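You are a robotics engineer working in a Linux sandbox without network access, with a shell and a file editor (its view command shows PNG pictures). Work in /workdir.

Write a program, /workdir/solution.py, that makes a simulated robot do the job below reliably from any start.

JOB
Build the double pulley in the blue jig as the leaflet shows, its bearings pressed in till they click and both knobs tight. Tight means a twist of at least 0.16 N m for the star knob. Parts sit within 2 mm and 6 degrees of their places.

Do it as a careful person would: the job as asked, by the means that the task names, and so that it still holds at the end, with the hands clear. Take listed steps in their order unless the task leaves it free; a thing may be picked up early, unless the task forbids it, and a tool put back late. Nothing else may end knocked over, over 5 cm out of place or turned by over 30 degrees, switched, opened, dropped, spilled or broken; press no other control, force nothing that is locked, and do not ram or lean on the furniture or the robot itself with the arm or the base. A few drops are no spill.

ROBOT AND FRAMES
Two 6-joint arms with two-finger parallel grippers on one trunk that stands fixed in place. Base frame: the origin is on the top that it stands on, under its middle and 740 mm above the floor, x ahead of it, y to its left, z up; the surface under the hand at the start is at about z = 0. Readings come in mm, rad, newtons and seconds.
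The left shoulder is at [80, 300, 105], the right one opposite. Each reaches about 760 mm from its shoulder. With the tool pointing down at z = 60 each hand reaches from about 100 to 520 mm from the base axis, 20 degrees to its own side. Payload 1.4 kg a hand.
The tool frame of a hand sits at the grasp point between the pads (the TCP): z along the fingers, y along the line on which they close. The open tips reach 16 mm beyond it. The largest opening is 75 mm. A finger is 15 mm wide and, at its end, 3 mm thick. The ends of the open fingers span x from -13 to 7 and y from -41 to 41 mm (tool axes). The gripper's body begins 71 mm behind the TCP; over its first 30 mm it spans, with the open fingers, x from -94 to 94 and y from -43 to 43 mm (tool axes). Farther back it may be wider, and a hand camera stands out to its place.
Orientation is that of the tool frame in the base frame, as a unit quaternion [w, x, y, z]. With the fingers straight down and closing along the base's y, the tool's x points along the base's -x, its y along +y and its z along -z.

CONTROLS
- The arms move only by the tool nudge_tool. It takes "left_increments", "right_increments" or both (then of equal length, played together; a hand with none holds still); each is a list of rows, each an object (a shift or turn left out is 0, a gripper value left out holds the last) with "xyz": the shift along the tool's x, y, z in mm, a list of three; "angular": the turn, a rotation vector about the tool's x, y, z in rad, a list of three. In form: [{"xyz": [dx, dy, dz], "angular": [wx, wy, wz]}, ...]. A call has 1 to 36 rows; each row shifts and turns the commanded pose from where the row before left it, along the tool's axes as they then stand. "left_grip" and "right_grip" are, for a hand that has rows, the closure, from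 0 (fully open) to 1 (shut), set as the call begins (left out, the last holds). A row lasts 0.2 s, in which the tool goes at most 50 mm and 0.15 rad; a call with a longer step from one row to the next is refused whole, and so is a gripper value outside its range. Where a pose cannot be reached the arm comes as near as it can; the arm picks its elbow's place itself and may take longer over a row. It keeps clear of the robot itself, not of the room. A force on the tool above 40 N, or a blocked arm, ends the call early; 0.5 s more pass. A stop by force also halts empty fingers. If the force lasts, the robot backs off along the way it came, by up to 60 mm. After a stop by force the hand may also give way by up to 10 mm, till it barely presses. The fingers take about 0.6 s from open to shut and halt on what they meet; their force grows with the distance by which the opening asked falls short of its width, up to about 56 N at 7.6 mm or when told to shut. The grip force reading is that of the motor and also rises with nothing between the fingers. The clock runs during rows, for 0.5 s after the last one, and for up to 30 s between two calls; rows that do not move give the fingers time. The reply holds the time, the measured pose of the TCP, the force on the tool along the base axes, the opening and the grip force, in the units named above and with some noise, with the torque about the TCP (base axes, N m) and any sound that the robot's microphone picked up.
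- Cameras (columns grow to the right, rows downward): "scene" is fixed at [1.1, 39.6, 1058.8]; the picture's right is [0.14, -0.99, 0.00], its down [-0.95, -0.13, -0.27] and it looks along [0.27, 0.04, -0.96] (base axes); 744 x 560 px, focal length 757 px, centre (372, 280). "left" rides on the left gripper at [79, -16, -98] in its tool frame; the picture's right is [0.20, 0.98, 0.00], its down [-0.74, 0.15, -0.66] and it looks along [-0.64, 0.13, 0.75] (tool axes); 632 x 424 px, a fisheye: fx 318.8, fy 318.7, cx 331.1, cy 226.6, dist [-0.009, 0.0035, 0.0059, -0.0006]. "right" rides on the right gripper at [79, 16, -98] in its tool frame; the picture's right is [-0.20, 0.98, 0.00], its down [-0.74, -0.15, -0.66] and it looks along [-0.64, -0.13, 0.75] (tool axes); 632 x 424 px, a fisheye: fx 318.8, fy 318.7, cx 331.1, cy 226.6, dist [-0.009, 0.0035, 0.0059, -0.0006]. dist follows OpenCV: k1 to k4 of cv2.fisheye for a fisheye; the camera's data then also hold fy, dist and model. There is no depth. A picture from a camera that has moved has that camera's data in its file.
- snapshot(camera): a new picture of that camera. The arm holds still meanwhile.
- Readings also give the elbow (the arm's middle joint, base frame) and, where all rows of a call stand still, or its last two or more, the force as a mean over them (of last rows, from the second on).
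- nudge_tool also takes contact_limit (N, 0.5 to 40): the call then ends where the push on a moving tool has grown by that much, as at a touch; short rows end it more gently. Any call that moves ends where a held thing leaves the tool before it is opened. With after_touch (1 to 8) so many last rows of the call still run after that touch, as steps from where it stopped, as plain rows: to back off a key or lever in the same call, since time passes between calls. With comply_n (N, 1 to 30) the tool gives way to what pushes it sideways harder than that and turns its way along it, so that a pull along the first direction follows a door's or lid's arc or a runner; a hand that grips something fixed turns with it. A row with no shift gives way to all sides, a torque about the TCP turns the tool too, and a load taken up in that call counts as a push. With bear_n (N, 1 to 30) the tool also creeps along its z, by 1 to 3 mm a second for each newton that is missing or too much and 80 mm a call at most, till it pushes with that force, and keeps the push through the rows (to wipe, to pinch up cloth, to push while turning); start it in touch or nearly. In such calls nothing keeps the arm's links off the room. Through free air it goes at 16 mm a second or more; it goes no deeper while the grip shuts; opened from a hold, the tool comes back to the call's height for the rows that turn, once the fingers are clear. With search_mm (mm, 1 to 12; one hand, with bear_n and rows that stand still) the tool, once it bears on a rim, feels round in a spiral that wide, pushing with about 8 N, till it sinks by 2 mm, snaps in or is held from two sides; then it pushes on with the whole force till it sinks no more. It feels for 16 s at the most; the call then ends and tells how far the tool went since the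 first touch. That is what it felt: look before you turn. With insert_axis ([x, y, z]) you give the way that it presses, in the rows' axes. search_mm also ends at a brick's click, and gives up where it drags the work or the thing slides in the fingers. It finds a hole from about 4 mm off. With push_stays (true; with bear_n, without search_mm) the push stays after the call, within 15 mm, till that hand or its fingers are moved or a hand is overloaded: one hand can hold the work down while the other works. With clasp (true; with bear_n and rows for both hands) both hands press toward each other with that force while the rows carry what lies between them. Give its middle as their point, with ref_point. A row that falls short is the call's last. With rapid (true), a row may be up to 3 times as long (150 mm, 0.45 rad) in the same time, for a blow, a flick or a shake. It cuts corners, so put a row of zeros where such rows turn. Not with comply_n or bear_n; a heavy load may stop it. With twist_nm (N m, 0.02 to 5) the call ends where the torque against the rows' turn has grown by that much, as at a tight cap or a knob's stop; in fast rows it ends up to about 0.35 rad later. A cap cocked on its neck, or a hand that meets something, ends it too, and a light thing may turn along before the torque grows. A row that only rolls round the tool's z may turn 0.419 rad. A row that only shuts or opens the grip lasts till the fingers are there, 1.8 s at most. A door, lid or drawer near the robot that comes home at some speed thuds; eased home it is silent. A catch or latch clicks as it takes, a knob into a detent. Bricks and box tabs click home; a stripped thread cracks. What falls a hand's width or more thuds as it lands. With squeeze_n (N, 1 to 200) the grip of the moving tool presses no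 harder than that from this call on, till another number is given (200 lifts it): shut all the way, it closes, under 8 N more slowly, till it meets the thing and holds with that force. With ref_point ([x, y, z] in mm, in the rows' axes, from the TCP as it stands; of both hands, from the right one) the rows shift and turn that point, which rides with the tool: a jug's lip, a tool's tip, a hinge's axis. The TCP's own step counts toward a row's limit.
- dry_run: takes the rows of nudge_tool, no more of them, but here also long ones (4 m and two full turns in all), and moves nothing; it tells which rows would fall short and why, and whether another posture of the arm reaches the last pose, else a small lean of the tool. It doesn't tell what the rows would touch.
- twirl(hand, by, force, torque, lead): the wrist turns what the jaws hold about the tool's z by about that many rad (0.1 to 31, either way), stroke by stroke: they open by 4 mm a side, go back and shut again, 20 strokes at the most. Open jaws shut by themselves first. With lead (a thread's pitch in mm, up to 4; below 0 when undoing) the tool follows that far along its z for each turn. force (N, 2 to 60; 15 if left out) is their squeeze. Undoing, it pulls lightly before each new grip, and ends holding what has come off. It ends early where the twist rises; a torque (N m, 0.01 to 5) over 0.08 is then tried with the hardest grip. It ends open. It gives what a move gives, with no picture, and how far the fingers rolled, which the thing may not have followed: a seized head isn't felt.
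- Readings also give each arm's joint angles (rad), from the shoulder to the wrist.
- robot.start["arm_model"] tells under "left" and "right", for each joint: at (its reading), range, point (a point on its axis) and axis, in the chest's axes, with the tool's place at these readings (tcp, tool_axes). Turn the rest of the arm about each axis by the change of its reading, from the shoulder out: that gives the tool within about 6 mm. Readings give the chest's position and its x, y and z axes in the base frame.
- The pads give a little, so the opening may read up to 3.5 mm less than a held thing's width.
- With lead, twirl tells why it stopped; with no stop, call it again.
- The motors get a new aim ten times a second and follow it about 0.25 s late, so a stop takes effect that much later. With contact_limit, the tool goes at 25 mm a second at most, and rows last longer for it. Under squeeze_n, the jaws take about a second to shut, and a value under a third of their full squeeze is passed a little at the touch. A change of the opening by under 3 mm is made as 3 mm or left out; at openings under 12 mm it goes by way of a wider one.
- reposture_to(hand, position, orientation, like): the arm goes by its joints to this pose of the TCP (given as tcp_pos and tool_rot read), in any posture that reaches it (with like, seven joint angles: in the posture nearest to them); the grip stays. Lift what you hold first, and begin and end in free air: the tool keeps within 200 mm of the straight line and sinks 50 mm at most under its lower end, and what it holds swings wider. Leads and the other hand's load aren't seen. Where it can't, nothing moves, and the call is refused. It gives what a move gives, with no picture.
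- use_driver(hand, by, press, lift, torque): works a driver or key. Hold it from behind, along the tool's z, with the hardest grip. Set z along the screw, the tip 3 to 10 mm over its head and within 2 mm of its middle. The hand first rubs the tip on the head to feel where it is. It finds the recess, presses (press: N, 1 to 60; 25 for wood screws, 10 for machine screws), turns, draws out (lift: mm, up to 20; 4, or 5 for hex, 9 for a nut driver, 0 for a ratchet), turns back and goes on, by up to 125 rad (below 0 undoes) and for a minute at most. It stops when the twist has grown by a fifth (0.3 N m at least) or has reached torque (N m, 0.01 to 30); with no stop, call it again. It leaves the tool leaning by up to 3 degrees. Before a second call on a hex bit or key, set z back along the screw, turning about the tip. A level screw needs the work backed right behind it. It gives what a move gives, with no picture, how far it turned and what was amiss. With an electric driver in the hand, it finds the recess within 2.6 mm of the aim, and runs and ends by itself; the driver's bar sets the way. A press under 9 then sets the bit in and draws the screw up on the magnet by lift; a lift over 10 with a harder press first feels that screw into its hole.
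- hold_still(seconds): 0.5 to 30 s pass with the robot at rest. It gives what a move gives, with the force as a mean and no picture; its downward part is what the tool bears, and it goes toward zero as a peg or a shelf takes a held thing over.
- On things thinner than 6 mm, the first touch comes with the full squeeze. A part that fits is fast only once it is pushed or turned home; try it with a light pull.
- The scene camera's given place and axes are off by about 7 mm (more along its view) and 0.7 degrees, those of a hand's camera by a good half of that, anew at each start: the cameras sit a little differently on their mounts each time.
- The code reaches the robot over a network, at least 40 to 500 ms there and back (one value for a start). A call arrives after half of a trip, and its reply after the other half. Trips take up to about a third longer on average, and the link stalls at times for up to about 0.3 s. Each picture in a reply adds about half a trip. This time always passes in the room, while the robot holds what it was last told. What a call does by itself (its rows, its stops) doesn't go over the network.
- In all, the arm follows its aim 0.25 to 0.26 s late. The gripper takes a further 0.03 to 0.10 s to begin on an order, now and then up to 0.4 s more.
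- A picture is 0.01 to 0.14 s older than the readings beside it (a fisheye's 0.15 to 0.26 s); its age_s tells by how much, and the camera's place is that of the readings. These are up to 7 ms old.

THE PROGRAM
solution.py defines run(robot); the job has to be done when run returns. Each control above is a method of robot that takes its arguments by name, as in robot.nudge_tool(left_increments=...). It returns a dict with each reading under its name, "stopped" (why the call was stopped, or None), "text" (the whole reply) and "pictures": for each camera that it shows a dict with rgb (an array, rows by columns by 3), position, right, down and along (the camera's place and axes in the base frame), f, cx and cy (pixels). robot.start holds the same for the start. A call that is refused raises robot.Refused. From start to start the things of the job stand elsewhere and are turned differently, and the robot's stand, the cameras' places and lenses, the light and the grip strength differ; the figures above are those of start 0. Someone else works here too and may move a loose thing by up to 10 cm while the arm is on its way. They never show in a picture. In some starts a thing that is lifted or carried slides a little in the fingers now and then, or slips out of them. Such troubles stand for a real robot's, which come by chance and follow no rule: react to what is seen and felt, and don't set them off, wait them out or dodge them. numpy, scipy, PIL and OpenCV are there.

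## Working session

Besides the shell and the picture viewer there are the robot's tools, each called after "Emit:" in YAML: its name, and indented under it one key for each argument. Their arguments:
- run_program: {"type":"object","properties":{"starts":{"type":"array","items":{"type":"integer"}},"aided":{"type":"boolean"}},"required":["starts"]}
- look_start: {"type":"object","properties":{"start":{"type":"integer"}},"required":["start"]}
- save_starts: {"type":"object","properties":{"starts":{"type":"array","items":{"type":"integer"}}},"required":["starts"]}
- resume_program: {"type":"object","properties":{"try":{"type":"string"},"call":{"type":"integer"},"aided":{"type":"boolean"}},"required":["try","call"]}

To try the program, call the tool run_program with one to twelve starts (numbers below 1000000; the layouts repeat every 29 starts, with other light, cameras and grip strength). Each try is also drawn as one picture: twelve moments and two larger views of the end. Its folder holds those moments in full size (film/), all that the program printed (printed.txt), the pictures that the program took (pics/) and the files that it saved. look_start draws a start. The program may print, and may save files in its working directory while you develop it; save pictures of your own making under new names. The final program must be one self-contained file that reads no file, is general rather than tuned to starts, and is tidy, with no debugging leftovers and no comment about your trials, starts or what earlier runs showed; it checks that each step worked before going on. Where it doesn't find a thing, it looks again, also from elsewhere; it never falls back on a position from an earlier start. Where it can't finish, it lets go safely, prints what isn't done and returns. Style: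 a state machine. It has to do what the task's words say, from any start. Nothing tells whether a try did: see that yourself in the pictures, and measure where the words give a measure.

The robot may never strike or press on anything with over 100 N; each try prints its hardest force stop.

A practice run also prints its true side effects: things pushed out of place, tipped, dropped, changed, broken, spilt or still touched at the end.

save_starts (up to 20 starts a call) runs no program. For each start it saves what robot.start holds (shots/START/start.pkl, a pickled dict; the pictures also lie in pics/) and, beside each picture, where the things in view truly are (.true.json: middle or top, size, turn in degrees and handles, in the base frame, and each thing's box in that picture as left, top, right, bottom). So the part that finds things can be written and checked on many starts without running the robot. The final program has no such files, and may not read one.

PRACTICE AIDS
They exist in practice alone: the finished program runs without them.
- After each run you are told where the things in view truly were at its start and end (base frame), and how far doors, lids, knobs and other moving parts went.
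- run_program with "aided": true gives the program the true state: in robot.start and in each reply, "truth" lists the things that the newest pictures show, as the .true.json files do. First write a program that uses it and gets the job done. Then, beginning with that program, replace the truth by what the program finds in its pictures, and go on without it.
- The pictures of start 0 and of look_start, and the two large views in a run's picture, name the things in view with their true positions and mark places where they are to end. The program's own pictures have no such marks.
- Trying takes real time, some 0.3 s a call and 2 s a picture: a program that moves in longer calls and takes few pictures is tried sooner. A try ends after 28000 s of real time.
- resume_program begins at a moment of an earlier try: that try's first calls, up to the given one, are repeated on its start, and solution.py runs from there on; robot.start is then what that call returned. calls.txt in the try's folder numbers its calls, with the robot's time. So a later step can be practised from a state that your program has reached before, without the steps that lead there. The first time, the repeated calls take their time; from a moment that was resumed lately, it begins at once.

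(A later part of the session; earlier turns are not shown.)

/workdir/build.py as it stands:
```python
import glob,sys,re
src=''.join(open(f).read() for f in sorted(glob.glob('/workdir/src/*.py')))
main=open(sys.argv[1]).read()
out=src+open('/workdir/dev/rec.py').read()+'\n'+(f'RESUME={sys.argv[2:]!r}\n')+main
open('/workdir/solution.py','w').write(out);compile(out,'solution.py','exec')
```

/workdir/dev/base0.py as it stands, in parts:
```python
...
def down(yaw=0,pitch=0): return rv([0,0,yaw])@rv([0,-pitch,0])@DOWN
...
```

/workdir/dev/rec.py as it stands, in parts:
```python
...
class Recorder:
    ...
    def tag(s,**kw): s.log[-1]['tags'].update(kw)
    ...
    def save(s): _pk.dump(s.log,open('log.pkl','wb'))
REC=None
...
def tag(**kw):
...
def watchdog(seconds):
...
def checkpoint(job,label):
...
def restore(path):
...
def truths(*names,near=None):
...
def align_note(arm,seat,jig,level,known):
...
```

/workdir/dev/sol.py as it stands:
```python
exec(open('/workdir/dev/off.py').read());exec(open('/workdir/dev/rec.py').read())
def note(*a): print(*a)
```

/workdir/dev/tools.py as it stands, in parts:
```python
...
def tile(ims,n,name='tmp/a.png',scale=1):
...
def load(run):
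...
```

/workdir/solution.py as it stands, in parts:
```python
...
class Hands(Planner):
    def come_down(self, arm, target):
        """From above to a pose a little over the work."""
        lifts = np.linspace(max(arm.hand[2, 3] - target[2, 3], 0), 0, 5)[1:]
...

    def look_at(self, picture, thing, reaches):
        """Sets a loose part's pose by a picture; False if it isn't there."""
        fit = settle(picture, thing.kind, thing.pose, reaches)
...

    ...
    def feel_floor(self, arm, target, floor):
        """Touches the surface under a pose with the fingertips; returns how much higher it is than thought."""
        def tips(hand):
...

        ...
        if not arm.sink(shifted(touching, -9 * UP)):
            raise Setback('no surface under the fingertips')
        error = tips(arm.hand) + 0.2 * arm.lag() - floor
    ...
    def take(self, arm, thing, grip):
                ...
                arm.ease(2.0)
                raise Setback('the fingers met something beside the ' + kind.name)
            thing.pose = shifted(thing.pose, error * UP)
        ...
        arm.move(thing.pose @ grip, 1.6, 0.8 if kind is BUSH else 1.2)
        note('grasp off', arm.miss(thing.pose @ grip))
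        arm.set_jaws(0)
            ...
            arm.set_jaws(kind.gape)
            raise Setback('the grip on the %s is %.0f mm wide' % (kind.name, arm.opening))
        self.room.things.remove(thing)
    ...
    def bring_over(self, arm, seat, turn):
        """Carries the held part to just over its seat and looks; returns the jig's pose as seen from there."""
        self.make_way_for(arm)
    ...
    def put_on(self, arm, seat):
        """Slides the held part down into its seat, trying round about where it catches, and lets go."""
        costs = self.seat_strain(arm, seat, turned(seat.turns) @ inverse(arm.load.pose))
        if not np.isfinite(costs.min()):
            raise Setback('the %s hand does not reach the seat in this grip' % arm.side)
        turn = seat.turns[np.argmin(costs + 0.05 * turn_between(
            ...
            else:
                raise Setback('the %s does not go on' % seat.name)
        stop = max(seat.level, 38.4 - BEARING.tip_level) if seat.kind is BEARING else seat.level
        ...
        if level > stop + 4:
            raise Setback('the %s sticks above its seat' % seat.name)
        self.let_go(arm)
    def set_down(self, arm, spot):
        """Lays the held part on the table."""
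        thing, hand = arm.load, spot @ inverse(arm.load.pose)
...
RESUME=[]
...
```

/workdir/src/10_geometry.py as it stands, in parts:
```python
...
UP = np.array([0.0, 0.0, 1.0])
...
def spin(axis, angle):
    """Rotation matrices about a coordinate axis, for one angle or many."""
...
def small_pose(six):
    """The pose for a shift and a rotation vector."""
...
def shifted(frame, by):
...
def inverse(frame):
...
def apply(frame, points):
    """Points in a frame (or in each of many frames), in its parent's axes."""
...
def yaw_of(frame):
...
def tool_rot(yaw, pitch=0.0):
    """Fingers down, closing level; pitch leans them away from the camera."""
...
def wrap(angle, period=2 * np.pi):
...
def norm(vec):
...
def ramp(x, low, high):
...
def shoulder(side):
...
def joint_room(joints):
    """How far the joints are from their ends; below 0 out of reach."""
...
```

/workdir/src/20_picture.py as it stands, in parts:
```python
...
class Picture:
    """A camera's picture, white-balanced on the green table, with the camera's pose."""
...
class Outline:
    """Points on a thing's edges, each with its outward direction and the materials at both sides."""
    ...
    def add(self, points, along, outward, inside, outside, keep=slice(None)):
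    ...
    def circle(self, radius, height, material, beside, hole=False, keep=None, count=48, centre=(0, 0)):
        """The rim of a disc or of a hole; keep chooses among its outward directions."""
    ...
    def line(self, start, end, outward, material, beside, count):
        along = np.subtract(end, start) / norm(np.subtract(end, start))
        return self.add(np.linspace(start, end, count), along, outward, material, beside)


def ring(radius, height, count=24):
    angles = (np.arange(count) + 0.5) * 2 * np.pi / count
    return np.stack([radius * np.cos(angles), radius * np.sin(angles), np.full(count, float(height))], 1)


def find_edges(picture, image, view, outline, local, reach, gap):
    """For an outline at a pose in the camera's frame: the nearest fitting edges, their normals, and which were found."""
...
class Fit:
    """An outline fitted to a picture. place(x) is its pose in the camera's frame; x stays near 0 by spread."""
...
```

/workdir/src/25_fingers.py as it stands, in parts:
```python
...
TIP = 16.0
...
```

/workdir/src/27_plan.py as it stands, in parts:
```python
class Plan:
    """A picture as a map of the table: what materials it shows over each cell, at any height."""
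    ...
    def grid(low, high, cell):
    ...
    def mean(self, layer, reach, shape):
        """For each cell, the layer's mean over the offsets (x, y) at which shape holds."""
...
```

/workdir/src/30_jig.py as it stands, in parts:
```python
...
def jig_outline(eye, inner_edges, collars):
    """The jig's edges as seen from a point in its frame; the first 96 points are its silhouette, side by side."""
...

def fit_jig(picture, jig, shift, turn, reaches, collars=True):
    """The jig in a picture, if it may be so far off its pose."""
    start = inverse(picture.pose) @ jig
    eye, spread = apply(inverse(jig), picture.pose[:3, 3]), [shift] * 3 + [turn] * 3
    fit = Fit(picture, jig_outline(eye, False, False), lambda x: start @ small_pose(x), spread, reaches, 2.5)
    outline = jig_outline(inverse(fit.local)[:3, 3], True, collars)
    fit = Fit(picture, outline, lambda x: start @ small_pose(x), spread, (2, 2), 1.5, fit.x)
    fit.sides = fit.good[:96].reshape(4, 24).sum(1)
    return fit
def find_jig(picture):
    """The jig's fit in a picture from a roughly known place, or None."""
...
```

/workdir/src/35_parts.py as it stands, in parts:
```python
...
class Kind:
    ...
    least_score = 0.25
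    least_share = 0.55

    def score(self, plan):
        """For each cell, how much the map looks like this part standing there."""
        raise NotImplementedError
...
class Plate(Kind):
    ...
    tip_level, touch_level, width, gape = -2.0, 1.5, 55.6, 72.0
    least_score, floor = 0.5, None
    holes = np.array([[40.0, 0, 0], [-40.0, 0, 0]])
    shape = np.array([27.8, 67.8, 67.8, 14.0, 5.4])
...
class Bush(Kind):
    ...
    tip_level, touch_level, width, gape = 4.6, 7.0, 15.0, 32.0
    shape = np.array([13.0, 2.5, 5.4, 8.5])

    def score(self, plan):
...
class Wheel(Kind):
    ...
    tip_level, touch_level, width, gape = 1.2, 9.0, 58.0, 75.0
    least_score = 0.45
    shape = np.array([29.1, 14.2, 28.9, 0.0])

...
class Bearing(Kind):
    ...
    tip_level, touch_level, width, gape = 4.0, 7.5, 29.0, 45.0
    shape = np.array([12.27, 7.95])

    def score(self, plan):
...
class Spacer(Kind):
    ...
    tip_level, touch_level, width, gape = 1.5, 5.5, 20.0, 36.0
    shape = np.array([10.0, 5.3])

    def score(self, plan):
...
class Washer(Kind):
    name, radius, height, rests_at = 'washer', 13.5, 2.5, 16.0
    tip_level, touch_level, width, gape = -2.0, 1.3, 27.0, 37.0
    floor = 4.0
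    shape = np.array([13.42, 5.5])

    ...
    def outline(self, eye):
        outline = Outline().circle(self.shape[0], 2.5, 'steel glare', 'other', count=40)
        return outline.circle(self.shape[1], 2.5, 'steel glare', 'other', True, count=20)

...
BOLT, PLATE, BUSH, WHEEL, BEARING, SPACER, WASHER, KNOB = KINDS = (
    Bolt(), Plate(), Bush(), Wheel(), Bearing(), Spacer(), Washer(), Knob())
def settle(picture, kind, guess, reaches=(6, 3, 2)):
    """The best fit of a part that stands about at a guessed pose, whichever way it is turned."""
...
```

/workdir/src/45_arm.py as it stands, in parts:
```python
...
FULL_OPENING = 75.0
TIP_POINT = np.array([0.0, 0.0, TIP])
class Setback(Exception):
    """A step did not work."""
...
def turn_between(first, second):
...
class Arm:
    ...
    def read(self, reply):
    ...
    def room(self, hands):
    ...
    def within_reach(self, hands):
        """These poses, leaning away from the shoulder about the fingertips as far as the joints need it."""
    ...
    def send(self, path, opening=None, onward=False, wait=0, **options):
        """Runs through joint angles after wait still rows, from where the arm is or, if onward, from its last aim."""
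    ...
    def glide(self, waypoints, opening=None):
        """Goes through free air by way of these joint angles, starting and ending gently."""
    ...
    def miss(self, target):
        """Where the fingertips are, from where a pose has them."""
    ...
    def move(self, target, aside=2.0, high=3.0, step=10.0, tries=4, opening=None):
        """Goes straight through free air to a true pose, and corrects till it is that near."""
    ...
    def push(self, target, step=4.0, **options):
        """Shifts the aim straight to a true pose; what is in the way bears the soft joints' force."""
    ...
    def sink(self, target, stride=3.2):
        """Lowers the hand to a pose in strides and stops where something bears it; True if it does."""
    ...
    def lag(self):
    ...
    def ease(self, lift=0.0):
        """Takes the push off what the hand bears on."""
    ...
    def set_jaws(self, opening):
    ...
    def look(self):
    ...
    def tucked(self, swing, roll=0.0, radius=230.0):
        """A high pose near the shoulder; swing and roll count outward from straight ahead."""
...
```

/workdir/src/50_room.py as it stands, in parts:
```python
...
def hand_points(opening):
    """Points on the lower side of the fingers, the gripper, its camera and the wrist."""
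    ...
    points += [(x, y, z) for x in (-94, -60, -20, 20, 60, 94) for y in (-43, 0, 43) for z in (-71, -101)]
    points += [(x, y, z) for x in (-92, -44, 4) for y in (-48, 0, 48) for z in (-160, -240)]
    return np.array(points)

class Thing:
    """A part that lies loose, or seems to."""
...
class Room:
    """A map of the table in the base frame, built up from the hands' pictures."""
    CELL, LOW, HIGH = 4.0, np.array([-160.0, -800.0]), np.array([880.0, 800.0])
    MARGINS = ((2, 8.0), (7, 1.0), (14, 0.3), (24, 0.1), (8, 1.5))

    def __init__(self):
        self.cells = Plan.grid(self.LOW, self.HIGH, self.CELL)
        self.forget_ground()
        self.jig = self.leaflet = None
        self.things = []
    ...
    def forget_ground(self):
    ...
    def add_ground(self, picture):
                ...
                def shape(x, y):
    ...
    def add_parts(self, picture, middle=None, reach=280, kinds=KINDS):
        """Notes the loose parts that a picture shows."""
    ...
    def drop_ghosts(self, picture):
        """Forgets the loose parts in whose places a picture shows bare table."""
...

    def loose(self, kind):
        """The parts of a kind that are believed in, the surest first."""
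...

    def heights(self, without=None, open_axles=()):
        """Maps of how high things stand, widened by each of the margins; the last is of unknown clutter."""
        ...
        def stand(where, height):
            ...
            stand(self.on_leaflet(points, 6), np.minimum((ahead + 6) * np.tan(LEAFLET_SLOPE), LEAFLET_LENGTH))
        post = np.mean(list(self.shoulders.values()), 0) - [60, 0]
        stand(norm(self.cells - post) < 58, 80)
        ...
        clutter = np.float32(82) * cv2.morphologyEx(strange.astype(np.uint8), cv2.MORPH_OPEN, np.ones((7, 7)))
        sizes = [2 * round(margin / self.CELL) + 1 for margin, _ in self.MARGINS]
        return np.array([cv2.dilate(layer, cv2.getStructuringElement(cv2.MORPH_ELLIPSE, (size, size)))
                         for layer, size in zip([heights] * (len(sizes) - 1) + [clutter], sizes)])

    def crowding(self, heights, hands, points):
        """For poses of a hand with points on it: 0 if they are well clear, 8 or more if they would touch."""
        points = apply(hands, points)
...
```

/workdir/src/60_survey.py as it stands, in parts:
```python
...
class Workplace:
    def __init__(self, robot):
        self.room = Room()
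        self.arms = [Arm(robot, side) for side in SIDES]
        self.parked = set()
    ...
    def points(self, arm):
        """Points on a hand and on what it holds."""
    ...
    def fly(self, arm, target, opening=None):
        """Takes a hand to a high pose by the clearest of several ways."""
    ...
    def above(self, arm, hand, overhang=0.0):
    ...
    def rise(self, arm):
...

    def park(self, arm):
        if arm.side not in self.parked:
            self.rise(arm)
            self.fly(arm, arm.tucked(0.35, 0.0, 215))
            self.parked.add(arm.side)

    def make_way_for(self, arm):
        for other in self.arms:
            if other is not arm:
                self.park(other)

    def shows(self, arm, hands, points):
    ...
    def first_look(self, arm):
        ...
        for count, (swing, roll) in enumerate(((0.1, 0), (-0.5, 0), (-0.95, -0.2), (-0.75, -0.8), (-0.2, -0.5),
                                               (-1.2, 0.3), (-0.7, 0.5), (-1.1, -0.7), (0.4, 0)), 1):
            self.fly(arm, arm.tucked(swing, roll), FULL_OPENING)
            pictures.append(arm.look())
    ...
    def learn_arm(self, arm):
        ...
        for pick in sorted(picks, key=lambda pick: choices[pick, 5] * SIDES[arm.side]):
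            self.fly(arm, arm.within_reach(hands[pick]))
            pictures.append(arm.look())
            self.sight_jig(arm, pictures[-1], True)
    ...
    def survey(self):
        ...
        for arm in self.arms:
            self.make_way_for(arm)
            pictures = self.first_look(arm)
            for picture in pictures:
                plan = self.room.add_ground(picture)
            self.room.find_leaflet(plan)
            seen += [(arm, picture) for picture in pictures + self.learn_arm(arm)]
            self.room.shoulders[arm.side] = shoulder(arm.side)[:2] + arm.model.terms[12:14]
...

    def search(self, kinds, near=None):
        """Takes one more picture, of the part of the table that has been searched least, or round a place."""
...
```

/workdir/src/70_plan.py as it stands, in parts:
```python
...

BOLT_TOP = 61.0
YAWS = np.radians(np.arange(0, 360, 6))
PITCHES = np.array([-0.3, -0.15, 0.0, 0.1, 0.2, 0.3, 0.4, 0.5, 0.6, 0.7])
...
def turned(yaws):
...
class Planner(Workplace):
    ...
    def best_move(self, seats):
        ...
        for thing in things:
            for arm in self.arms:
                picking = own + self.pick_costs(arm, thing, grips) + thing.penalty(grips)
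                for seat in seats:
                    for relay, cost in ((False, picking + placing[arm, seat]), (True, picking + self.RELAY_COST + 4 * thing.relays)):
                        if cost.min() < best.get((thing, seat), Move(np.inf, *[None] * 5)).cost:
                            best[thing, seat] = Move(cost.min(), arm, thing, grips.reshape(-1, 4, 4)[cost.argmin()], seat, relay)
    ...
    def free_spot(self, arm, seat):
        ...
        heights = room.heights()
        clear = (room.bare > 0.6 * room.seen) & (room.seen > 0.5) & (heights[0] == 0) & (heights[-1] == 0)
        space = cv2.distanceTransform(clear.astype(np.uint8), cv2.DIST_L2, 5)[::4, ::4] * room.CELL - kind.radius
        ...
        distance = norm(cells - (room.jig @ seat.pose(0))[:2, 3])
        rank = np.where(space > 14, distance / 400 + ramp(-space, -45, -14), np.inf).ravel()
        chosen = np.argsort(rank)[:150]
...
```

```bash
cd /workdir && python3 - <<'E'
def sub(f,*pairs):
    s=open('src/'+f).read()
    for a,b in pairs:
        assert s.count(a)==1,(f,a,s.count(a))
        s=s.replace(a,b)
    open('src/'+f,'w').write(s)
sub('20_picture.py',("""        return self.add(np.linspace(start, end, count), along, outward, material, beside)
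""","""        return self.add(np.linspace(start, end, count), along, outward, material, beside)

    def include(self, other, frame):
        self.points = np.vstack([self.points, apply(frame, other.points)])
        self.along = np.vstack([self.along, other.along @ frame[:3, :3].T])
        self.outward = np.vstack([self.outward, other.outward @ frame[:3, :3].T])
        self.sides = np.concatenate([self.sides, other.sides])
        return self
"""))
sub('30_jig.py',('''def fit_jig(picture, jig, shift, turn, reaches, collars=True):
    """The jig in a picture, if it may be so far off its pose."""
    start = inverse(picture.pose) @ jig
    eye, spread = apply(inverse(jig), picture.pose[:3, 3]), [shift] * 3 + [turn] * 3
    fit = Fit(picture, jig_outline(eye, False, False), lambda x: start @ small_pose(x), spread, reaches, 2.5)
    outline = jig_outline(inverse(fit.local)[:3, 3], True, collars)
    fit = Fit(picture, outline, lambda x: start @ small_pose(x), spread, (2, 2), 1.5, fit.x)
''','''def fit_jig(picture, jig, shift, turn, reaches, collars=True, cover=None):
    """The jig in a picture, if it may be so far off its pose; cover is the outline of what lies on top."""
    start, cover = inverse(picture.pose) @ jig, cover or Outline()
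    eye, spread = apply(inverse(jig), picture.pose[:3, 3]), [shift] * 3 + [turn] * 3
    outline = jig_outline(eye, False, False).include(cover, pose())
    fit = Fit(picture, outline, lambda x: start @ small_pose(x), spread, reaches, 2.5)
    outline = jig_outline(inverse(fit.local)[:3, 3], True, collars).include(cover, pose())
    fit = Fit(picture, outline, lambda x: start @ small_pose(x), spread, (2, 2), 1.5, fit.x)
'''))
sub('35_parts.py',("    floor = 4.0\n","    floor = 6.0\n"),
("""        outline = Outline().circle(self.shape[0], 2.5, 'steel glare', 'other', count=40)
        return outline.circle(self.shape[1], 2.5, 'steel glare', 'other', True, count=20)""",
"""        steel = 'steel glare' if norm(eye) > 175 else 'grey glare'
        return Outline().circle(self.shape[0], 2.5, steel, 'other', count=40).circle(self.shape[1], 2.5, steel, 'other', True, count=20)"""),
("tip_level, touch_level, width, gape = -2.0, 1.3, 27.0, 37.0","tip_level, touch_level, width, gape = -2.3, 1.3, 27.0, 37.0"))
sub('50_room.py',
("""    points += [(x, y, z) for x in (-92, -44, 4) for y in (-48, 0, 48) for z in (-160, -240)]
    return np.array(points)""","""    return np.vstack([points, ring(55, -160, 8) - [44, 0, 0], ring(100, -240, 12) - [44, 0, 0]])"""),
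("    MARGINS = ((2, 8.0), (7, 1.0), (14, 0.3), (24, 0.1), (8, 1.5))\n","    MARGINS = ((-8, 8.0), (-4, 4.0), (2, 6.0), (7, 1.0), (14, 0.3), (24, 0.1), (8, 1.5))\n"),
("""    def __init__(self):
        self.cells = Plan.grid(self.LOW, self.HIGH, self.CELL)
        self.forget_ground()
""","""    def __init__(self, overview):
        self.cells = Plan.grid(self.LOW, self.HIGH, self.CELL)
        self.overview = Plan(overview, self.LOW, self.HIGH, self.CELL).layer('table', 0, 0) > 0.6
        self.forget_ground()
"""),
("""    def heights(self, without""","""    def bare_cells(self):
        return (self.bare > 0.6 * self.seen) & (self.seen > 0.5)

    def table_top(self):
        \"\"\"The cells between those where table has been seen; walls may stand beyond them.\"\"\"
        bare = cv2.morphologyEx((self.bare_cells() | self.overview).astype(np.uint8), cv2.MORPH_OPEN, np.ones((9, 9)))
        rim = cv2.convexHull(cv2.findNonZero(bare))
        return cv2.fillConvexPoly(0 * bare, cv2.convexHull(np.vstack([rim, rim * [1, 0]]).astype(np.int32)), 1) > 0

    def widened(self, layer, margin):
        size = 2 * round(abs(margin) / self.CELL) + 1
        return (cv2.dilate if margin > 0 else cv2.erode)(layer, cv2.getStructuringElement(cv2.MORPH_ELLIPSE, (size, size)))

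    def heights(self, without"""),
("""        post = np.mean(""","""        stand(self.widened(np.uint8(self.table_top()), -12) == 0, 900)
        post = np.mean("""),
("""        sizes = [2 * round(margin / self.CELL) + 1 for margin, _ in self.MARGINS]
        return np.array([cv2.dilate(layer, cv2.getStructuringElement(cv2.MORPH_ELLIPSE, (size, size)))
                         for layer, size in zip([heights] * (len(sizes) - 1) + [clutter], sizes)])
""","""        layers = [heights] * (len(self.MARGINS) - 1) + [clutter]
        return np.array([self.widened(layer, margin) for layer, (margin, _) in zip(layers, self.MARGINS)])
"""),
("0 if they are well clear, 8 or more if they would touch","0 if they are well clear, over 6 if they would touch"),
("""    def loose(self, kind):""","""    def unsearch(self, place, reach):
        \"\"\"Counts the table round a place as not searched.\"\"\"
        self.searched[norm(self.cells - place[:2]) < reach] = 0

    def loose(self, kind):"""))
sub('60_survey.py',
("        self.room = Room()\n","        self.room = Room(Picture(robot.start['pictures']['scene']))\n"),
("""    def park(self, arm):
        if arm.side not in self.parked:
            self.rise(arm)
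            self.fly(arm, arm.tucked(0.35, 0.0, 215))
            self.parked.add(arm.side)

    def make_way_for(self, arm):
        for other in self.arms:
            if other is not arm:
                self.park(other)
""","""    def park(self, arm, busy=None):
        \"\"\"Rests a hand near its shoulder, clear of the room and of the place where the other will be busy.\"\"\"
        def nearness(hands):
            return 0 if busy is None else 3 * ramp(-norm(hands[..., :2, 3] - busy[:2]), -260, -60)

        swings = np.arange(0.0, 1.3, 0.15)
        hands = arm.within_reach(arm.tucked(swings, 0.0, 215))
        costs = self.room.crowding(self.room.heights(), hands, self.points(arm)) + nearness(hands)
        best = np.argmin(costs + 0.3 * np.abs(swings - 0.3))
        if arm.side not in self.parked or nearness(arm.hand) > costs[best] + 0.4:
            self.rise(arm)
            self.fly(arm, hands[best])
            self.parked.add(arm.side)

    def go_over(self, arm, target, opening=None):
        \"\"\"Gets the other hand out of the way and takes this one up and over to a high pose.\"\"\"
        self.rise(arm)
        for other in self.arms:
            if other is not arm:
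                self.park(other, target[:3, 3])
        self.fly(arm, target, opening)
"""),
("(-1.1, -0.7), (0.4, 0)), 1):\n            self.fly(arm, arm.tucked(swing, roll), FULL_OPENING)","(-1.1, -0.7)), 1):\n            self.go_over(arm, arm.within_reach(arm.tucked(swing, roll)), FULL_OPENING)"),
("            self.fly(arm, arm.within_reach(hands[pick]))\n","            self.go_over(arm, arm.within_reach(hands[pick]))\n"),
("""        for arm in self.arms:
            self.park(arm)
        for arm in self.arms:
            self.make_way_for(arm)
            pictures""","""        for arm in self.arms:
            pictures"""),
("    def search(self, kinds, near=None):","    def search(self, near=None):"),
("""        self.make_way_for(arm)
        self.rise(arm)
        self.fly(arm, hand, FULL_OPENING)
        picture = arm.look()
        room.add_ground(picture)
""","""        self.go_over(arm, hand, FULL_OPENING)
        picture = arm.look()
        room.add_ground(picture)
        room.drop_ghosts(picture)
"""))
sub('70_plan.py',("clear = (room.bare > 0.6 * room.seen) & (room.seen > 0.5) & (heights[0] == 0) & (heights[-1] == 0)","clear = room.bare_cells() & ~heights.any(0)"),
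("rank = np.where(space > 14, distance / 400 + ramp(-space, -45, -14), np.inf).ravel()","rank = np.where(space > 0, distance / 400 + ramp(-space, -25, 0), np.inf).ravel()"))
E
cat > src/75_hands.py <<'E'
# ----------------------------------------------------------------------------
# Taking parts up, putting them on, and pressing.
# ----------------------------------------------------------------------------

PECKS = ((0, 0), (1.7, 0), (-1.7, 0), (0, 1.7), (0, -1.7), (3.2, 0), (-3.2, 0), (2, 2), (-2, -2), (2, -2), (-2, 2))


class Hands(Planner):
    def come_down(self, arm, target):
        """From above to a pose a little over the work."""
        lifts = np.linspace(max(arm.hand[2, 3] - target[2, 3], 0), 0, 5)[1:]
        arm.glide(arm.model.joints(arm.within_reach(shifted(target, lifts[:, None] * UP))))

    def look_at(self, picture, thing, reaches):
        """Sets a loose part's pose by a picture; False if it isn't there."""
        fit = settle(picture, thing.kind, thing.pose, reaches)
        tag(fit=fit.local, kind=thing.kind.name, cam=picture.pose)
        note('look_at', thing.kind.name, fit.share, fit.pose[:3, 3] - thing.pose[:3, 3])
        if fit.share >= thing.kind.least_share:
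            thing.pose = fit.pose
        return fit.share >= thing.kind.least_share

    def look_in_hand(self, arm, picture, spread):
        """Sets the held part's pose by a picture. It is expected within spread, but may have slid along the pads."""
        kind, hand = arm.load.kind, arm.hand
        part = hand @ arm.load.pose
        axes = np.stack([np.cross(hand[:3, 1], part[:3, 2]), hand[:3, 1], part[:3, 2]], 1)
        pivot = pose(apply(part, kind.touch_level * UP), Rotation.from_matrix(axes).as_matrix())
        fit = kind.fit(picture, part, spread, (10, 5, 2, 2), pivot)
        slid = kind.fit(picture, part, np.maximum(spread, (5, 0, 5, 0, 0.25, 0.15)), (14, 8, 4, 2, 2), pivot)
        note('in hand', fit.share, fit.merit, fit.x[:3], np.degrees(fit.x[3:]), '|', slid.merit, slid.x[:3], np.degrees(slid.x[3:]), arm.opening, truths(kind.name, near=apply(hand, TIP_POINT)))
        if slid.merit > max(1.25 * fit.merit + 0.05, 0.35):
            note('SLID')
            fit = slid
        tag(fit=fit.local, kind=kind.name, hand=hand, cam=picture.pose, opening=arm.opening)
        if fit.share > 0.3:
            arm.load.pose = inverse(hand) @ fit.pose

    def see_jig(self, picture):
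        """The jig's pose as a picture from close by has it; once on, the upper plate counts as a part of it."""
        jig, cover = self.room.jig, Outline()
        for plate in [thing.pose for thing in self.room.built if thing.kind is PLATE][1:]:
            cover.include(PLATE.outline(apply(inverse(plate), picture.pose[:3, 3])), inverse(jig) @ plate)
        fit = fit_jig(picture, jig, 2.0, 0.006, (8, 4), False, cover)
        tag(jig=fit.local)
        note('jig', fit.sides, fit.good.sum(), fit.x[:3], np.degrees(fit.x[3:]))
        return fit.pose

    def feel_floor(self, arm, target, floor):
        """Touches the surface under a pose with the fingertips; returns how much higher it is than thought."""
        def tips(hand):
            return apply(hand, hand_points(arm.opening))[:, 2].min()

        touching = shifted(target, (floor - tips(target)) * UP)
        arm.move(shifted(touching, 6.5 * UP), 1.5, 2.0)
        if not arm.sink(shifted(touching, -10 * UP)):
            raise Setback('no surface under the fingertips')
        error = tips(arm.hand) + 0.1 * arm.lag() - floor
        note('floor', error, arm.lag(), arm.force)
        return error

    def take(self, arm, thing, grip):
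        """Grips a part that the open hand hovers over and has just looked at."""
        kind = thing.kind
        sight = thing.pose[:3, 3] - (arm.hand @ arm.model.mount)[:3, 3]
        if kind.floor is not None:
            error = self.feel_floor(arm, thing.pose @ grip, kind.floor)
            if abs(error) > 6.5:
                raise Setback('the fingers met something beside the ' + kind.name)
            thing.pose = shifted(thing.pose, sight / sight[2] * (kind.rests_at + error - thing.pose[2, 3]))
            arm.push(thing.pose @ grip)
        arm.move(thing.pose @ grip, 1.6, 0.8 if kind is BUSH else 1.2)
        note('grasp off', arm.miss(thing.pose @ grip))
        arm.set_jaws(0)
        note('gripped', arm.opening)
        if not -3.5 < arm.opening - kind.width < 2.0:
            trouble = 'the grip on the %s is %.0f mm wide' % (kind.name, arm.opening)
            arm.set_jaws(kind.gape)
            raise Setback(trouble)
        self.room.things.remove(thing)
        thing.pose = inverse(arm.hand) @ thing.pose
        thing.pose[1, 3] = 0
        arm.load = thing
        self.look_in_hand(arm, arm.look(), (2.5, 0.5, kind.level_spread, 0.01, 0.01, 0.1))

    def let_go(self, arm):
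        arm.ease()
        arm.set_jaws(min(arm.opening + 12, FULL_OPENING))
        arm.load = None
        self.rise(arm)

    def bring_over(self, arm, seat, turn):
        """Carries the held part to just over its seat and looks; returns the jig's pose as seen from there."""
        over = self.room.jig @ seat.pose(seat.catches[0] + 8) @ turned(turn) @ inverse(arm.load.pose)
        self.go_over(arm, self.above(arm, shifted(over, 5 * UP), max(seat.kind.tip_level, 0)))
        self.come_down(arm, over)
        picture = arm.look()
        self.look_in_hand(arm, picture, (0.5, 0.3, 1.5, 0.005, 0.02, 0.02))
        return self.see_jig(picture)

    def put_on(self, arm, seat):
        """Slides the held part down into its seat, trying round about where it catches, and lets go."""
        costs = self.seat_strain(arm, seat, turned(seat.turns) @ inverse(arm.load.pose))
        if not np.isfinite(costs.min()):
            raise Setback('the %s hand does not reach the seat in this grip' % arm.side)
        turn = seat.turns[np.argmin(costs + 0.05 * turn_between(
            self.room.jig @ seat.pose(0) @ turned(seat.turns) @ inverse(arm.load.pose), arm.hand))]
        jig = self.bring_over(arm, seat, turn)
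        offset = np.zeros(3)

        def hand_at(level):
            return shifted(jig @ seat.pose(level) @ turned(turn) @ inverse(arm.load.pose), offset)

        for catch in seat.catches:
            for peck in PECKS:
                offset = arm.hand[:3, :2] @ peck * [1, 1, 0]
                arm.push(hand_at(catch + 3.5), 8.0)
                arm.move(hand_at(catch + 3.5), 0.8, 1.5, tries=5)
                aligned = arm.miss(hand_at(catch + 3.5))
                align_note(arm, seat, jig, catch + 3.5, aligned + offset)
                arm.sink(hand_at(catch - 8.5))
                level = arm.miss(hand_at(0))[2]
                note('peck', peck, aligned, level - catch, arm.lag(), truths(seat.kind.name, near=apply(arm.hand, TIP_POINT)))
                if level < catch - 4.2:
                    break
                arm.push(hand_at(catch + 4.5))
                self.look_in_hand(arm, arm.look(), (0.5, 0.3, 1.0, 0.005, 0.05, 0.02))
            else:
                raise Setback('the %s does not go on' % seat.name)
        stop = max(seat.level, WHEEL_TOP - BEARING.tip_level) if seat.kind is BEARING else seat.level
        if level > stop + 6:
            arm.push(hand_at(stop + 3), 6.0)
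        arm.sink(hand_at(stop - 1))
        level = arm.miss(hand_at(0))[2]
        note('down', level - stop, arm.lag(), arm.force)
        if level > stop + 4:
            raise Setback('the %s sticks above its seat' % seat.name)
        self.let_go(arm)

    def set_down(self, arm, spot):
        """Lays the held part on the table."""
        thing, hand = arm.load, spot @ inverse(arm.load.pose)
        self.go_over(arm, self.above(arm, hand, max(thing.kind.tip_level, 0)))
        self.come_down(arm, shifted(hand, 9 * UP))
        arm.sink(shifted(hand, -8 * UP))
        thing.pose, thing.quality, thing.belief, thing.relays = spot, 0.3, 3.0, thing.relays + 1
        self.room.things.append(thing)
        self.let_go(arm)

    def height_over_seat(self, arm, seat):
        """How far above its seat the hand's camera shows the part on its axle; None if it doesn't show it."""
        picture, kind = arm.look(), seat.kind
        part = self.see_jig(picture) @ seat.pose(seat.level)
        turns = np.arange(3) * kind.period / 3 if kind is KNOB else [0.0]
        fit = max((kind.fit(picture, shifted(part, lift * UP) @ turned(turn), (0.6, 0.6, 5, 0, 0, 0.5 if kind is KNOB else 0.05), (6, 3, 2))
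                   for turn in turns for lift in (0, 7)), key=lambda fit: fit.merit)
        tag(fit=fit.local, kind=kind.name)
        note('SEATED?', seat.name, fit.share, fit.pose[:3, 3] - part[:3, 3], truths(kind.name, near=part[:3, 3]))
        return fit.pose[2, 3] - part[2, 3] if fit.share > 0.3 else None

    def press(self, seat, force, avoid):
        """Presses a part down with the fingertips at both sides of its bolt, up to a force or a click.

        Returns the hand that did it and whether it clicked. Its turn is unlike those to avoid, and is added to them."""
        opening, top = seat.kind.press_opening, seat.level + seat.kind.press_level
        hands = self.room.jig @ seat.pose(top + TIP) @ pose(rot=tool_rot(YAWS))
        heights = self.room.heights(open_axles=seat.axles)
        costs = np.array([self.strain(arm, hands, 35, heights, hand_points(opening)) + 0.05 * turn_between(hands, arm.hand)
                          + 0.3 * (arm.side in self.parked) + norm(hands[0, :2, 3] - shoulder(arm.side)[:2]) / 200
                          for arm in self.arms]) + sum(np.cos(YAWS - yaw) ** 2 for yaw in avoid)
        index, choice = np.unravel_index(costs.argmin(), costs.shape)
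        avoid.append(YAWS[choice])
        arm, local, clear = self.arms[index], inverse(self.room.jig) @ hands[choice], (BOLT_TOP + 5 - top) * UP
        self.go_over(arm, self.above(arm, hands[choice]), opening)
        self.come_down(arm, shifted(hands[choice], clear + 2 * UP))
        hand = self.see_jig(arm.look()) @ local
        arm.move(shifted(hand, clear), 1.0)
        arm.move(shifted(hand, 8 * UP), 0.9)
        unloaded, clicks = arm.force[2], arm.clicks
        for depth in np.arange(0, 60, 3.5):
            arm.push(shifted(hand, -depth * UP))
            note('press', depth, arm.miss(hand), arm.force - [0, 0, unloaded])
            if arm.stopped or arm.force[2] - unloaded > force or arm.clicks > clicks:
                break
        arm.ease(3.0)
        self.rise(arm)
        return arm, arm.clicks > clicks


E
cat > src/77_knob.py <<'E'
# ----------------------------------------------------------------------------
# Screwing a knob on.
# ----------------------------------------------------------------------------

class Winder:
    """A hand that turns a knob on its bolt. Turns count clockwise from where the wrist's roll ends."""

    THREAD_PITCH = 1.5
    TIGHT_TWIST = 0.4
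    REGRIP_OPENING = 50.0

    def __init__(self, hands, arm, seat):
        """Brings the held knob over its bolt."""
        self.arm, self.seat = arm, seat
        joints = arm.model.joints(hands.room.jig @ seat.pose(BOLT_TOP) @ turned(YAWS) @ inverse(arm.load.pose))
        first = YAWS[np.where(joint_room(joints) > 0.06, joints[:, 5], -np.inf).argmax()]
        self.axle = hands.bring_over(arm, seat, first) @ seat.pose(0) @ turned(first)
        self.grip = inverse(arm.load.pose)
        turns = np.arange(0, STROKE + 0.01, YAWS[1])
        able = np.cumprod(arm.room(self.hand_at(BOLT_TOP + 0 * turns, turns)) > 0.03).sum()
        self.stroke = np.floor((able - 0.5) * YAWS[1] / KNOB.period) * KNOB.period
        if self.stroke <= 0:
            raise Setback('the wrist cannot turn the ' + seat.name)
        self.level, self.turn, self.sunk, self.drag = BOLT_TOP, 0.0, 0.0, []

    def hand_at(self, level, turn):
        return self.axle @ pose(np.asarray(level)[..., None] * UP, spin(2, -turn)) @ self.grip

    def swing(self, end, step, opening=None, **options):
        """Turns the hand about the axle; forward, it follows the thread."""
        arm, start = self.arm, self.turn
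        turns = np.linspace(start, end, max(int(np.ceil(abs(end - start) / step)), 1) + 1)[1:]
        lead = self.THREAD_PITCH / (2 * np.pi) * (end > start)
        path = arm.model.joints(self.hand_at(self.level - lead * (turns - start), turns), (0, np.sign(start - end)))
        arm.send(path, opening, True, 0 if opening is None else 3, rapid=step > 0.12, **options)
        if arm.stopped:
            end = wrap(-yaw_of(inverse(self.axle) @ arm.hand @ inverse(self.grip)) - self.stroke / 2) + self.stroke / 2
        self.turn, self.level, self.sunk = end, self.level - lead * (end - start), self.sunk + lead * (end - start)

    def start_thread(self):
        """Sets the knob on the bolt's end and turns it under a light push."""
        arm = self.arm
        arm.move(self.hand_at(BOLT_TOP + 3.5, 0), 0.7, 1.5, tries=6)
        align_note(arm, self.seat, self.axle @ inverse(self.seat.pose(0)), BOLT_TOP + 3.5, arm.miss(self.hand_at(BOLT_TOP + 3.5, 0)))
        arm.sink(self.hand_at(BOLT_TOP - 9, 0))
        note('knob down', arm.miss(self.hand_at(BOLT_TOP, 0)), arm.force, arm.lag())
        self.level = BOLT_TOP + arm.miss(self.hand_at(BOLT_TOP, 0))[2] - 4
        self.swing(self.stroke, 0.16, twist_nm=0.3)
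        self.level += arm.lag()
        arm.push(self.hand_at(self.level, self.turn))
        arm.load = None
        note('knob started', np.degrees([self.stroke, self.turn]), self.level, arm.force, truths(KNOB.name, near=apply(arm.hand, TIP_POINT)))

    def go_back(self):
        """Lets the knob go and turns back by whole lobes."""
        self.swing(self.turn - np.floor(self.turn / KNOB.period + 0.03) * KNOB.period, 0.38, self.REGRIP_OPENING)

    def wind(self):
        """Turns the knob by a stroke, slowly when near its seat; True if the twist rose."""
        arm, near = self.arm, self.sunk > BOLT_TOP - self.seat.level - 2.2
        self.swing(self.stroke, 0.11 if near else 0.24, 0.0, twist_nm=0.15 if near else 0.25)
        note('stroke', np.degrees(self.turn), self.sunk, arm.miss(self.hand_at(self.level, self.turn)), arm.torque, arm.force, arm.opening, bool(arm.stopped))
        if abs(arm.opening - KNOB.width) > 4:
            raise Setback('the %s is not between the fingers' % self.seat.name)
        if not arm.stopped and not near:
            self.drag.append(arm.torque[2])
        return bool(arm.stopped) or self.twist() > 0.15

    def twist(self):
        """The twist on the knob, beyond the drag of the joints."""
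        return self.arm.torque[2] - np.median(self.drag or [0.1])

    def tighten(self):
        """Turns on in small steps; True once the knob is tight."""
        if self.turn > self.stroke - 0.4:
            self.arm.push(self.arm.hand)
            self.swing(self.turn - KNOB.period, 0.38, self.REGRIP_OPENING)
            self.arm.set_jaws(0)
        for step in range(16):
            self.swing(self.turn + 0.045, 0.11)
            note('  more', np.degrees(self.turn), self.arm.torque, self.twist())
            if self.twist() > self.TIGHT_TWIST:
                self.arm.push(self.arm.hand)
                return True
            if self.turn > self.stroke or (step >= 4 and self.twist() < 0.1):
                break
        return False


E
cat > src/80_job.py <<'E'
# ----------------------------------------------------------------------------
# The job, as a state machine: each state does its step and returns the next.
# ----------------------------------------------------------------------------

class Job:
    MOST_SETBACKS = 20
    MOST_SEARCHES = 30
    MOST_PRESSES = 4
    MOST_TURNS = 10

    def __init__(self, robot):
        self.robot, self.hands = robot, Hands(robot)
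        self.room = self.hands.room
        self.steps = leaflet_steps()
        self.move = self.winder = self.lost_at = None
        self.surveyed = False
        self.presses = []
        self.setbacks = self.searches = 0

    def run(self, state=None):
        state = state or self.survey
        while state is not None:
            try:
                note('>>', state.__name__)
                state = state()
            except (Setback, self.robot.Refused) as trouble:
                print('Setback:', trouble)
                note('SETBACK', trouble)
                self.setbacks += 1
                state = self.recover if self.setbacks <= self.MOST_SETBACKS else None if state == self.give_up else self.give_up

    def survey(self):
        self.hands.survey()
        self.surveyed = True
        for _ in range(10):
            if any(len(self.room.loose(kind)) < 2 for kind in KINDS):
                self.hands.search()
        return self.choose

    def choose(self):
        self.steps = [seats for seats in self.steps if seats]
        if not self.steps:
            return self.finish
        checkpoint(self, 'choose')
        self.move = move = self.hands.best_move(self.steps[0])
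        if move is None:
            return self.search
        note('DO', move.seat.name, move.arm.side, move.cost, move.relay, move.thing.pose[:2, 3], 'pitch', np.arccos(-move.grip[2, 2]))
        return self.approach

    def search(self):
        self.searches += 1
        if self.searches > self.MOST_SEARCHES:
            return self.give_up
        self.hands.search(self.lost_at)
        return self.choose

    def lose(self, place):
        """A part isn't where it was: it has to be looked for round there."""
        self.lost_at = place
        self.room.unsearch(place, 130)

    def approach(self):
        hands, arm, thing, grip = self.hands, self.move.arm, self.move.thing, self.move.grip
        planned = hands.pick_costs(arm, thing, grip)
        hands.go_over(arm, hands.above(arm, thing.pose @ grip), thing.kind.gape)
        picture = arm.look()
        there = hands.look_at(picture, thing, (12, 6, 3, 2))
        thing.quality = 1.0
        if not there:
            self.room.things.remove(thing)
            self.lose(thing.pose[:3, 3])
        self.room.drop_ghosts(picture)
        self.room.add_parts(picture, thing.pose[:3, 3], 140)
        if thing not in self.room.things or hands.pick_costs(arm, thing, grip) > planned + 1.2:
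            return self.choose
        return self.grip

    def grip(self):
        hands, arm, thing, grip = self.hands, self.move.arm, self.move.thing, self.move.grip
        hands.come_down(arm, shifted(thing.pose @ grip, 20 * UP))
        thing.failed_grips.append(grip)
        if not hands.look_at(arm.look(), thing, (6, 3, 2)):
            raise Setback('the %s does not show under the hand' % thing.kind.name)
        hands.take(arm, thing, grip)
        thing.failed_grips.clear()
        return self.relay if self.move.relay else self.start_thread if thing.kind is KNOB else self.put_on

    def relay(self):
        self.hands.set_down(self.move.arm, self.hands.free_spot(self.move.arm, self.move.seat))
        return self.choose

    def put_on(self):
        self.presses = []
        self.hands.put_on(self.move.arm, self.move.seat)
        return self.check

    def check(self):
        """Looks whether the part lies in its seat."""
        seat = self.move.seat
        height = self.hands.height_over_seat(self.move.arm, seat)
        if seat.kind is BEARING or (seat.kind.press_opening and not self.presses and (height is None or height > 3)):
            return self.press
        if height is None:
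            raise Setback('the %s does not show in its seat' % seat.name)
        return self.seated

    def press(self):
        """Presses a bearing till it clicks, or nudges another part down."""
        seat = self.move.seat
        if seat.kind is not BEARING:
            self.move.arm, _ = self.hands.press(seat, 10, self.presses)
            return self.check
        if self.hands.press(seat, 30 + 2 * len(self.presses), self.presses)[1]:
            return self.seated
        return self.press if len(self.presses) < self.MOST_PRESSES else self.give_up

    def start_thread(self):
        self.winder = Winder(self.hands, self.move.arm, self.move.seat)
        self.winder.start_thread()
        return self.wind

    def wind(self):
        winder = self.winder
        if winder.sunk > self.MOST_TURNS * winder.THREAD_PITCH:
            return self.give_up
        winder.go_back()
        if round(winder.sunk / 0.9) in (1, 5):
            self.hands.height_over_seat(winder.arm, winder.seat)
        return self.tighten if winder.wind() else self.wind

    def tighten(self):
        if not self.winder.tighten():
            return self.wind
        self.hands.let_go(self.move.arm)
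        self.hands.height_over_seat(self.move.arm, self.move.seat)
        return self.seated

    def seated(self):
        seat = self.move.seat
        self.room.built.append(Thing(seat.kind, self.room.jig @ seat.pose(seat.level)))
        self.steps[0].remove(seat)
        self.lost_at, self.searches = None, 0
        return self.choose

    def recover(self):
        """Gets the hands clear after a setback, and lays down what they still hold."""
        for arm in self.hands.arms:
            if arm.load is not None and arm.opening < 0.6 * arm.load.kind.width:
                kind, arm.load = arm.load.kind, None
                self.lose(apply(arm.hand, TIP_POINT))
                arm.set_jaws(FULL_OPENING)
                self.hands.rise(arm)
                picture = arm.look()
                note('DROP', kind.name, self.lost_at, truths(kind.name))
                self.room.add_parts(picture)
                self.hands.search(self.lost_at)
                note('DROP', kind.name, self.lost_at, truths(kind.name))
                if len(self.room.loose(kind)) < sum(seat.kind is kind for seats in self.steps for seat in seats):
                    return None
            self.hands.rise(arm)
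        if not self.surveyed:
            return self.survey
        return self.relay if any(arm.load is not None for arm in self.hands.arms) else self.choose

    def give_up(self):
        print('Not done:', ', '.join(seat.name for seats in self.steps for seat in seats)[:60])
        return None

    def finish(self):
        for arm in self.hands.arms:
            self.hands.park(arm)
        print('done')
E
python3 - <<'E'
def sub(f,*pairs):
    s=open('/workdir/src/'+f).read()
    for a,b in pairs:
        assert s.count(a)==1,(f,a,s.count(a))
        s=s.replace(a,b)
    open('/workdir/src/'+f,'w').write(s)
open('/workdir/dev/sub.py','w').write('''def sub(f,*pairs):
    s=open('/workdir/src/'+f).read()
    for a,b in pairs:
        assert s.count(a)==1,(f,a,s.count(a))
        s=s.replace(a,b)
    open('/workdir/src/'+f,'w').write(s)
''')
sub('35_parts.py',("    least_share = 0.55\n","    least_share = 0.55\n    level_spread = 1.0\n    press_opening = press_level = 0.0\n"),
("    least_score, floor = 0.5, None\n","    least_score, floor, level_spread = 0.5, None, 3.0\n    press_opening, press_level = 6.0, 3.0\n"),
("    shape = np.array([13.0, 2.5, 5.4, 8.5])\n","    level_spread, press_opening, press_level = 0.4, 19.0, 2.5\n    shape = np.array([13.0, 2.5, 5.4, 8.5])\n"),
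("    least_score = 0.45\n","    least_score, press_opening, press_level = 0.45, 45.0, 16.0\n"),
("    shape = np.array([12.27, 7.95])\n","    press_opening, press_level = 18.0, 10.0\n    shape = np.array([12.27, 7.95])\n"),
("    shape = np.array([10.0, 5.3])\n","    level_spread, press_opening, press_level = 0.5, 14.5, 8.0\n    shape = np.array([10.0, 5.3])\n"),
("    floor = 6.0\n","    floor, press_opening, press_level = 6.0, 18.0, 2.5\n"))
sub('70_plan.py',("BOLT_TOP = 61.0\n","BOLT_TOP, WHEEL_TOP = 61.0, 38.4\n"))
E
cat > tmp/m6.py <<'E'
def run(robot):
    global REC
    watchdog(5400);robot=REC=Recorder(robot,int(RESUME[1]) if RESUME else 0)
    try:
        job=restore(f'/workdir/runs/{RESUME[0]}/ck_{RESUME[1]}.pkl') if RESUME else Job(robot)
        job.MOST_SETBACKS=job.setbacks+5
        job.run(job.choose if RESUME else None)
    except BaseException: print(_tb.format_exc()[-300:])
    robot.save()
E
python3 build.py tmp/m6.py
cat > tmp/hull.py <<'E'
exec(open('/workdir/dev/sol.py').read())
ims=[]
for s in (0,2,11,15,19,20,21,22):
    st=pickle.load(open(f'/workdir/shots/{s}/start.pkl','rb'));p=Picture(st['pictures']['scene']);r=Room(p);f=find_jig(p)
    t=r.table_top();o=np.dstack([t*120,r.overview*200,t*120])[::-1,::-1];ims.append(o)
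    ys=r.cells[100,:,1][t[100]];xs=r.cells[:,200,0][t[:,200]];print(s,f.pose[:2,3].round() if f else None,ys.min(),ys.max(),xs.max())
tile(ims,4)
E
python3 tmp/hull.py
```

```text
0 [338.  34.] -440.0 636.0 736.0
2 None -560.0 796.0 648.0
11 [333. 112.] -492.0 716.0 736.0
15 [315. 149.] -456.0 752.0 700.0
19 [332. -85.] -696.0 480.0 740.0
20 [335.  35.] -472.0 624.0 740.0
21 [323.  84.] -516.0 700.0 616.0
22 [339. 119.] -492.0 728.0 732.0
```

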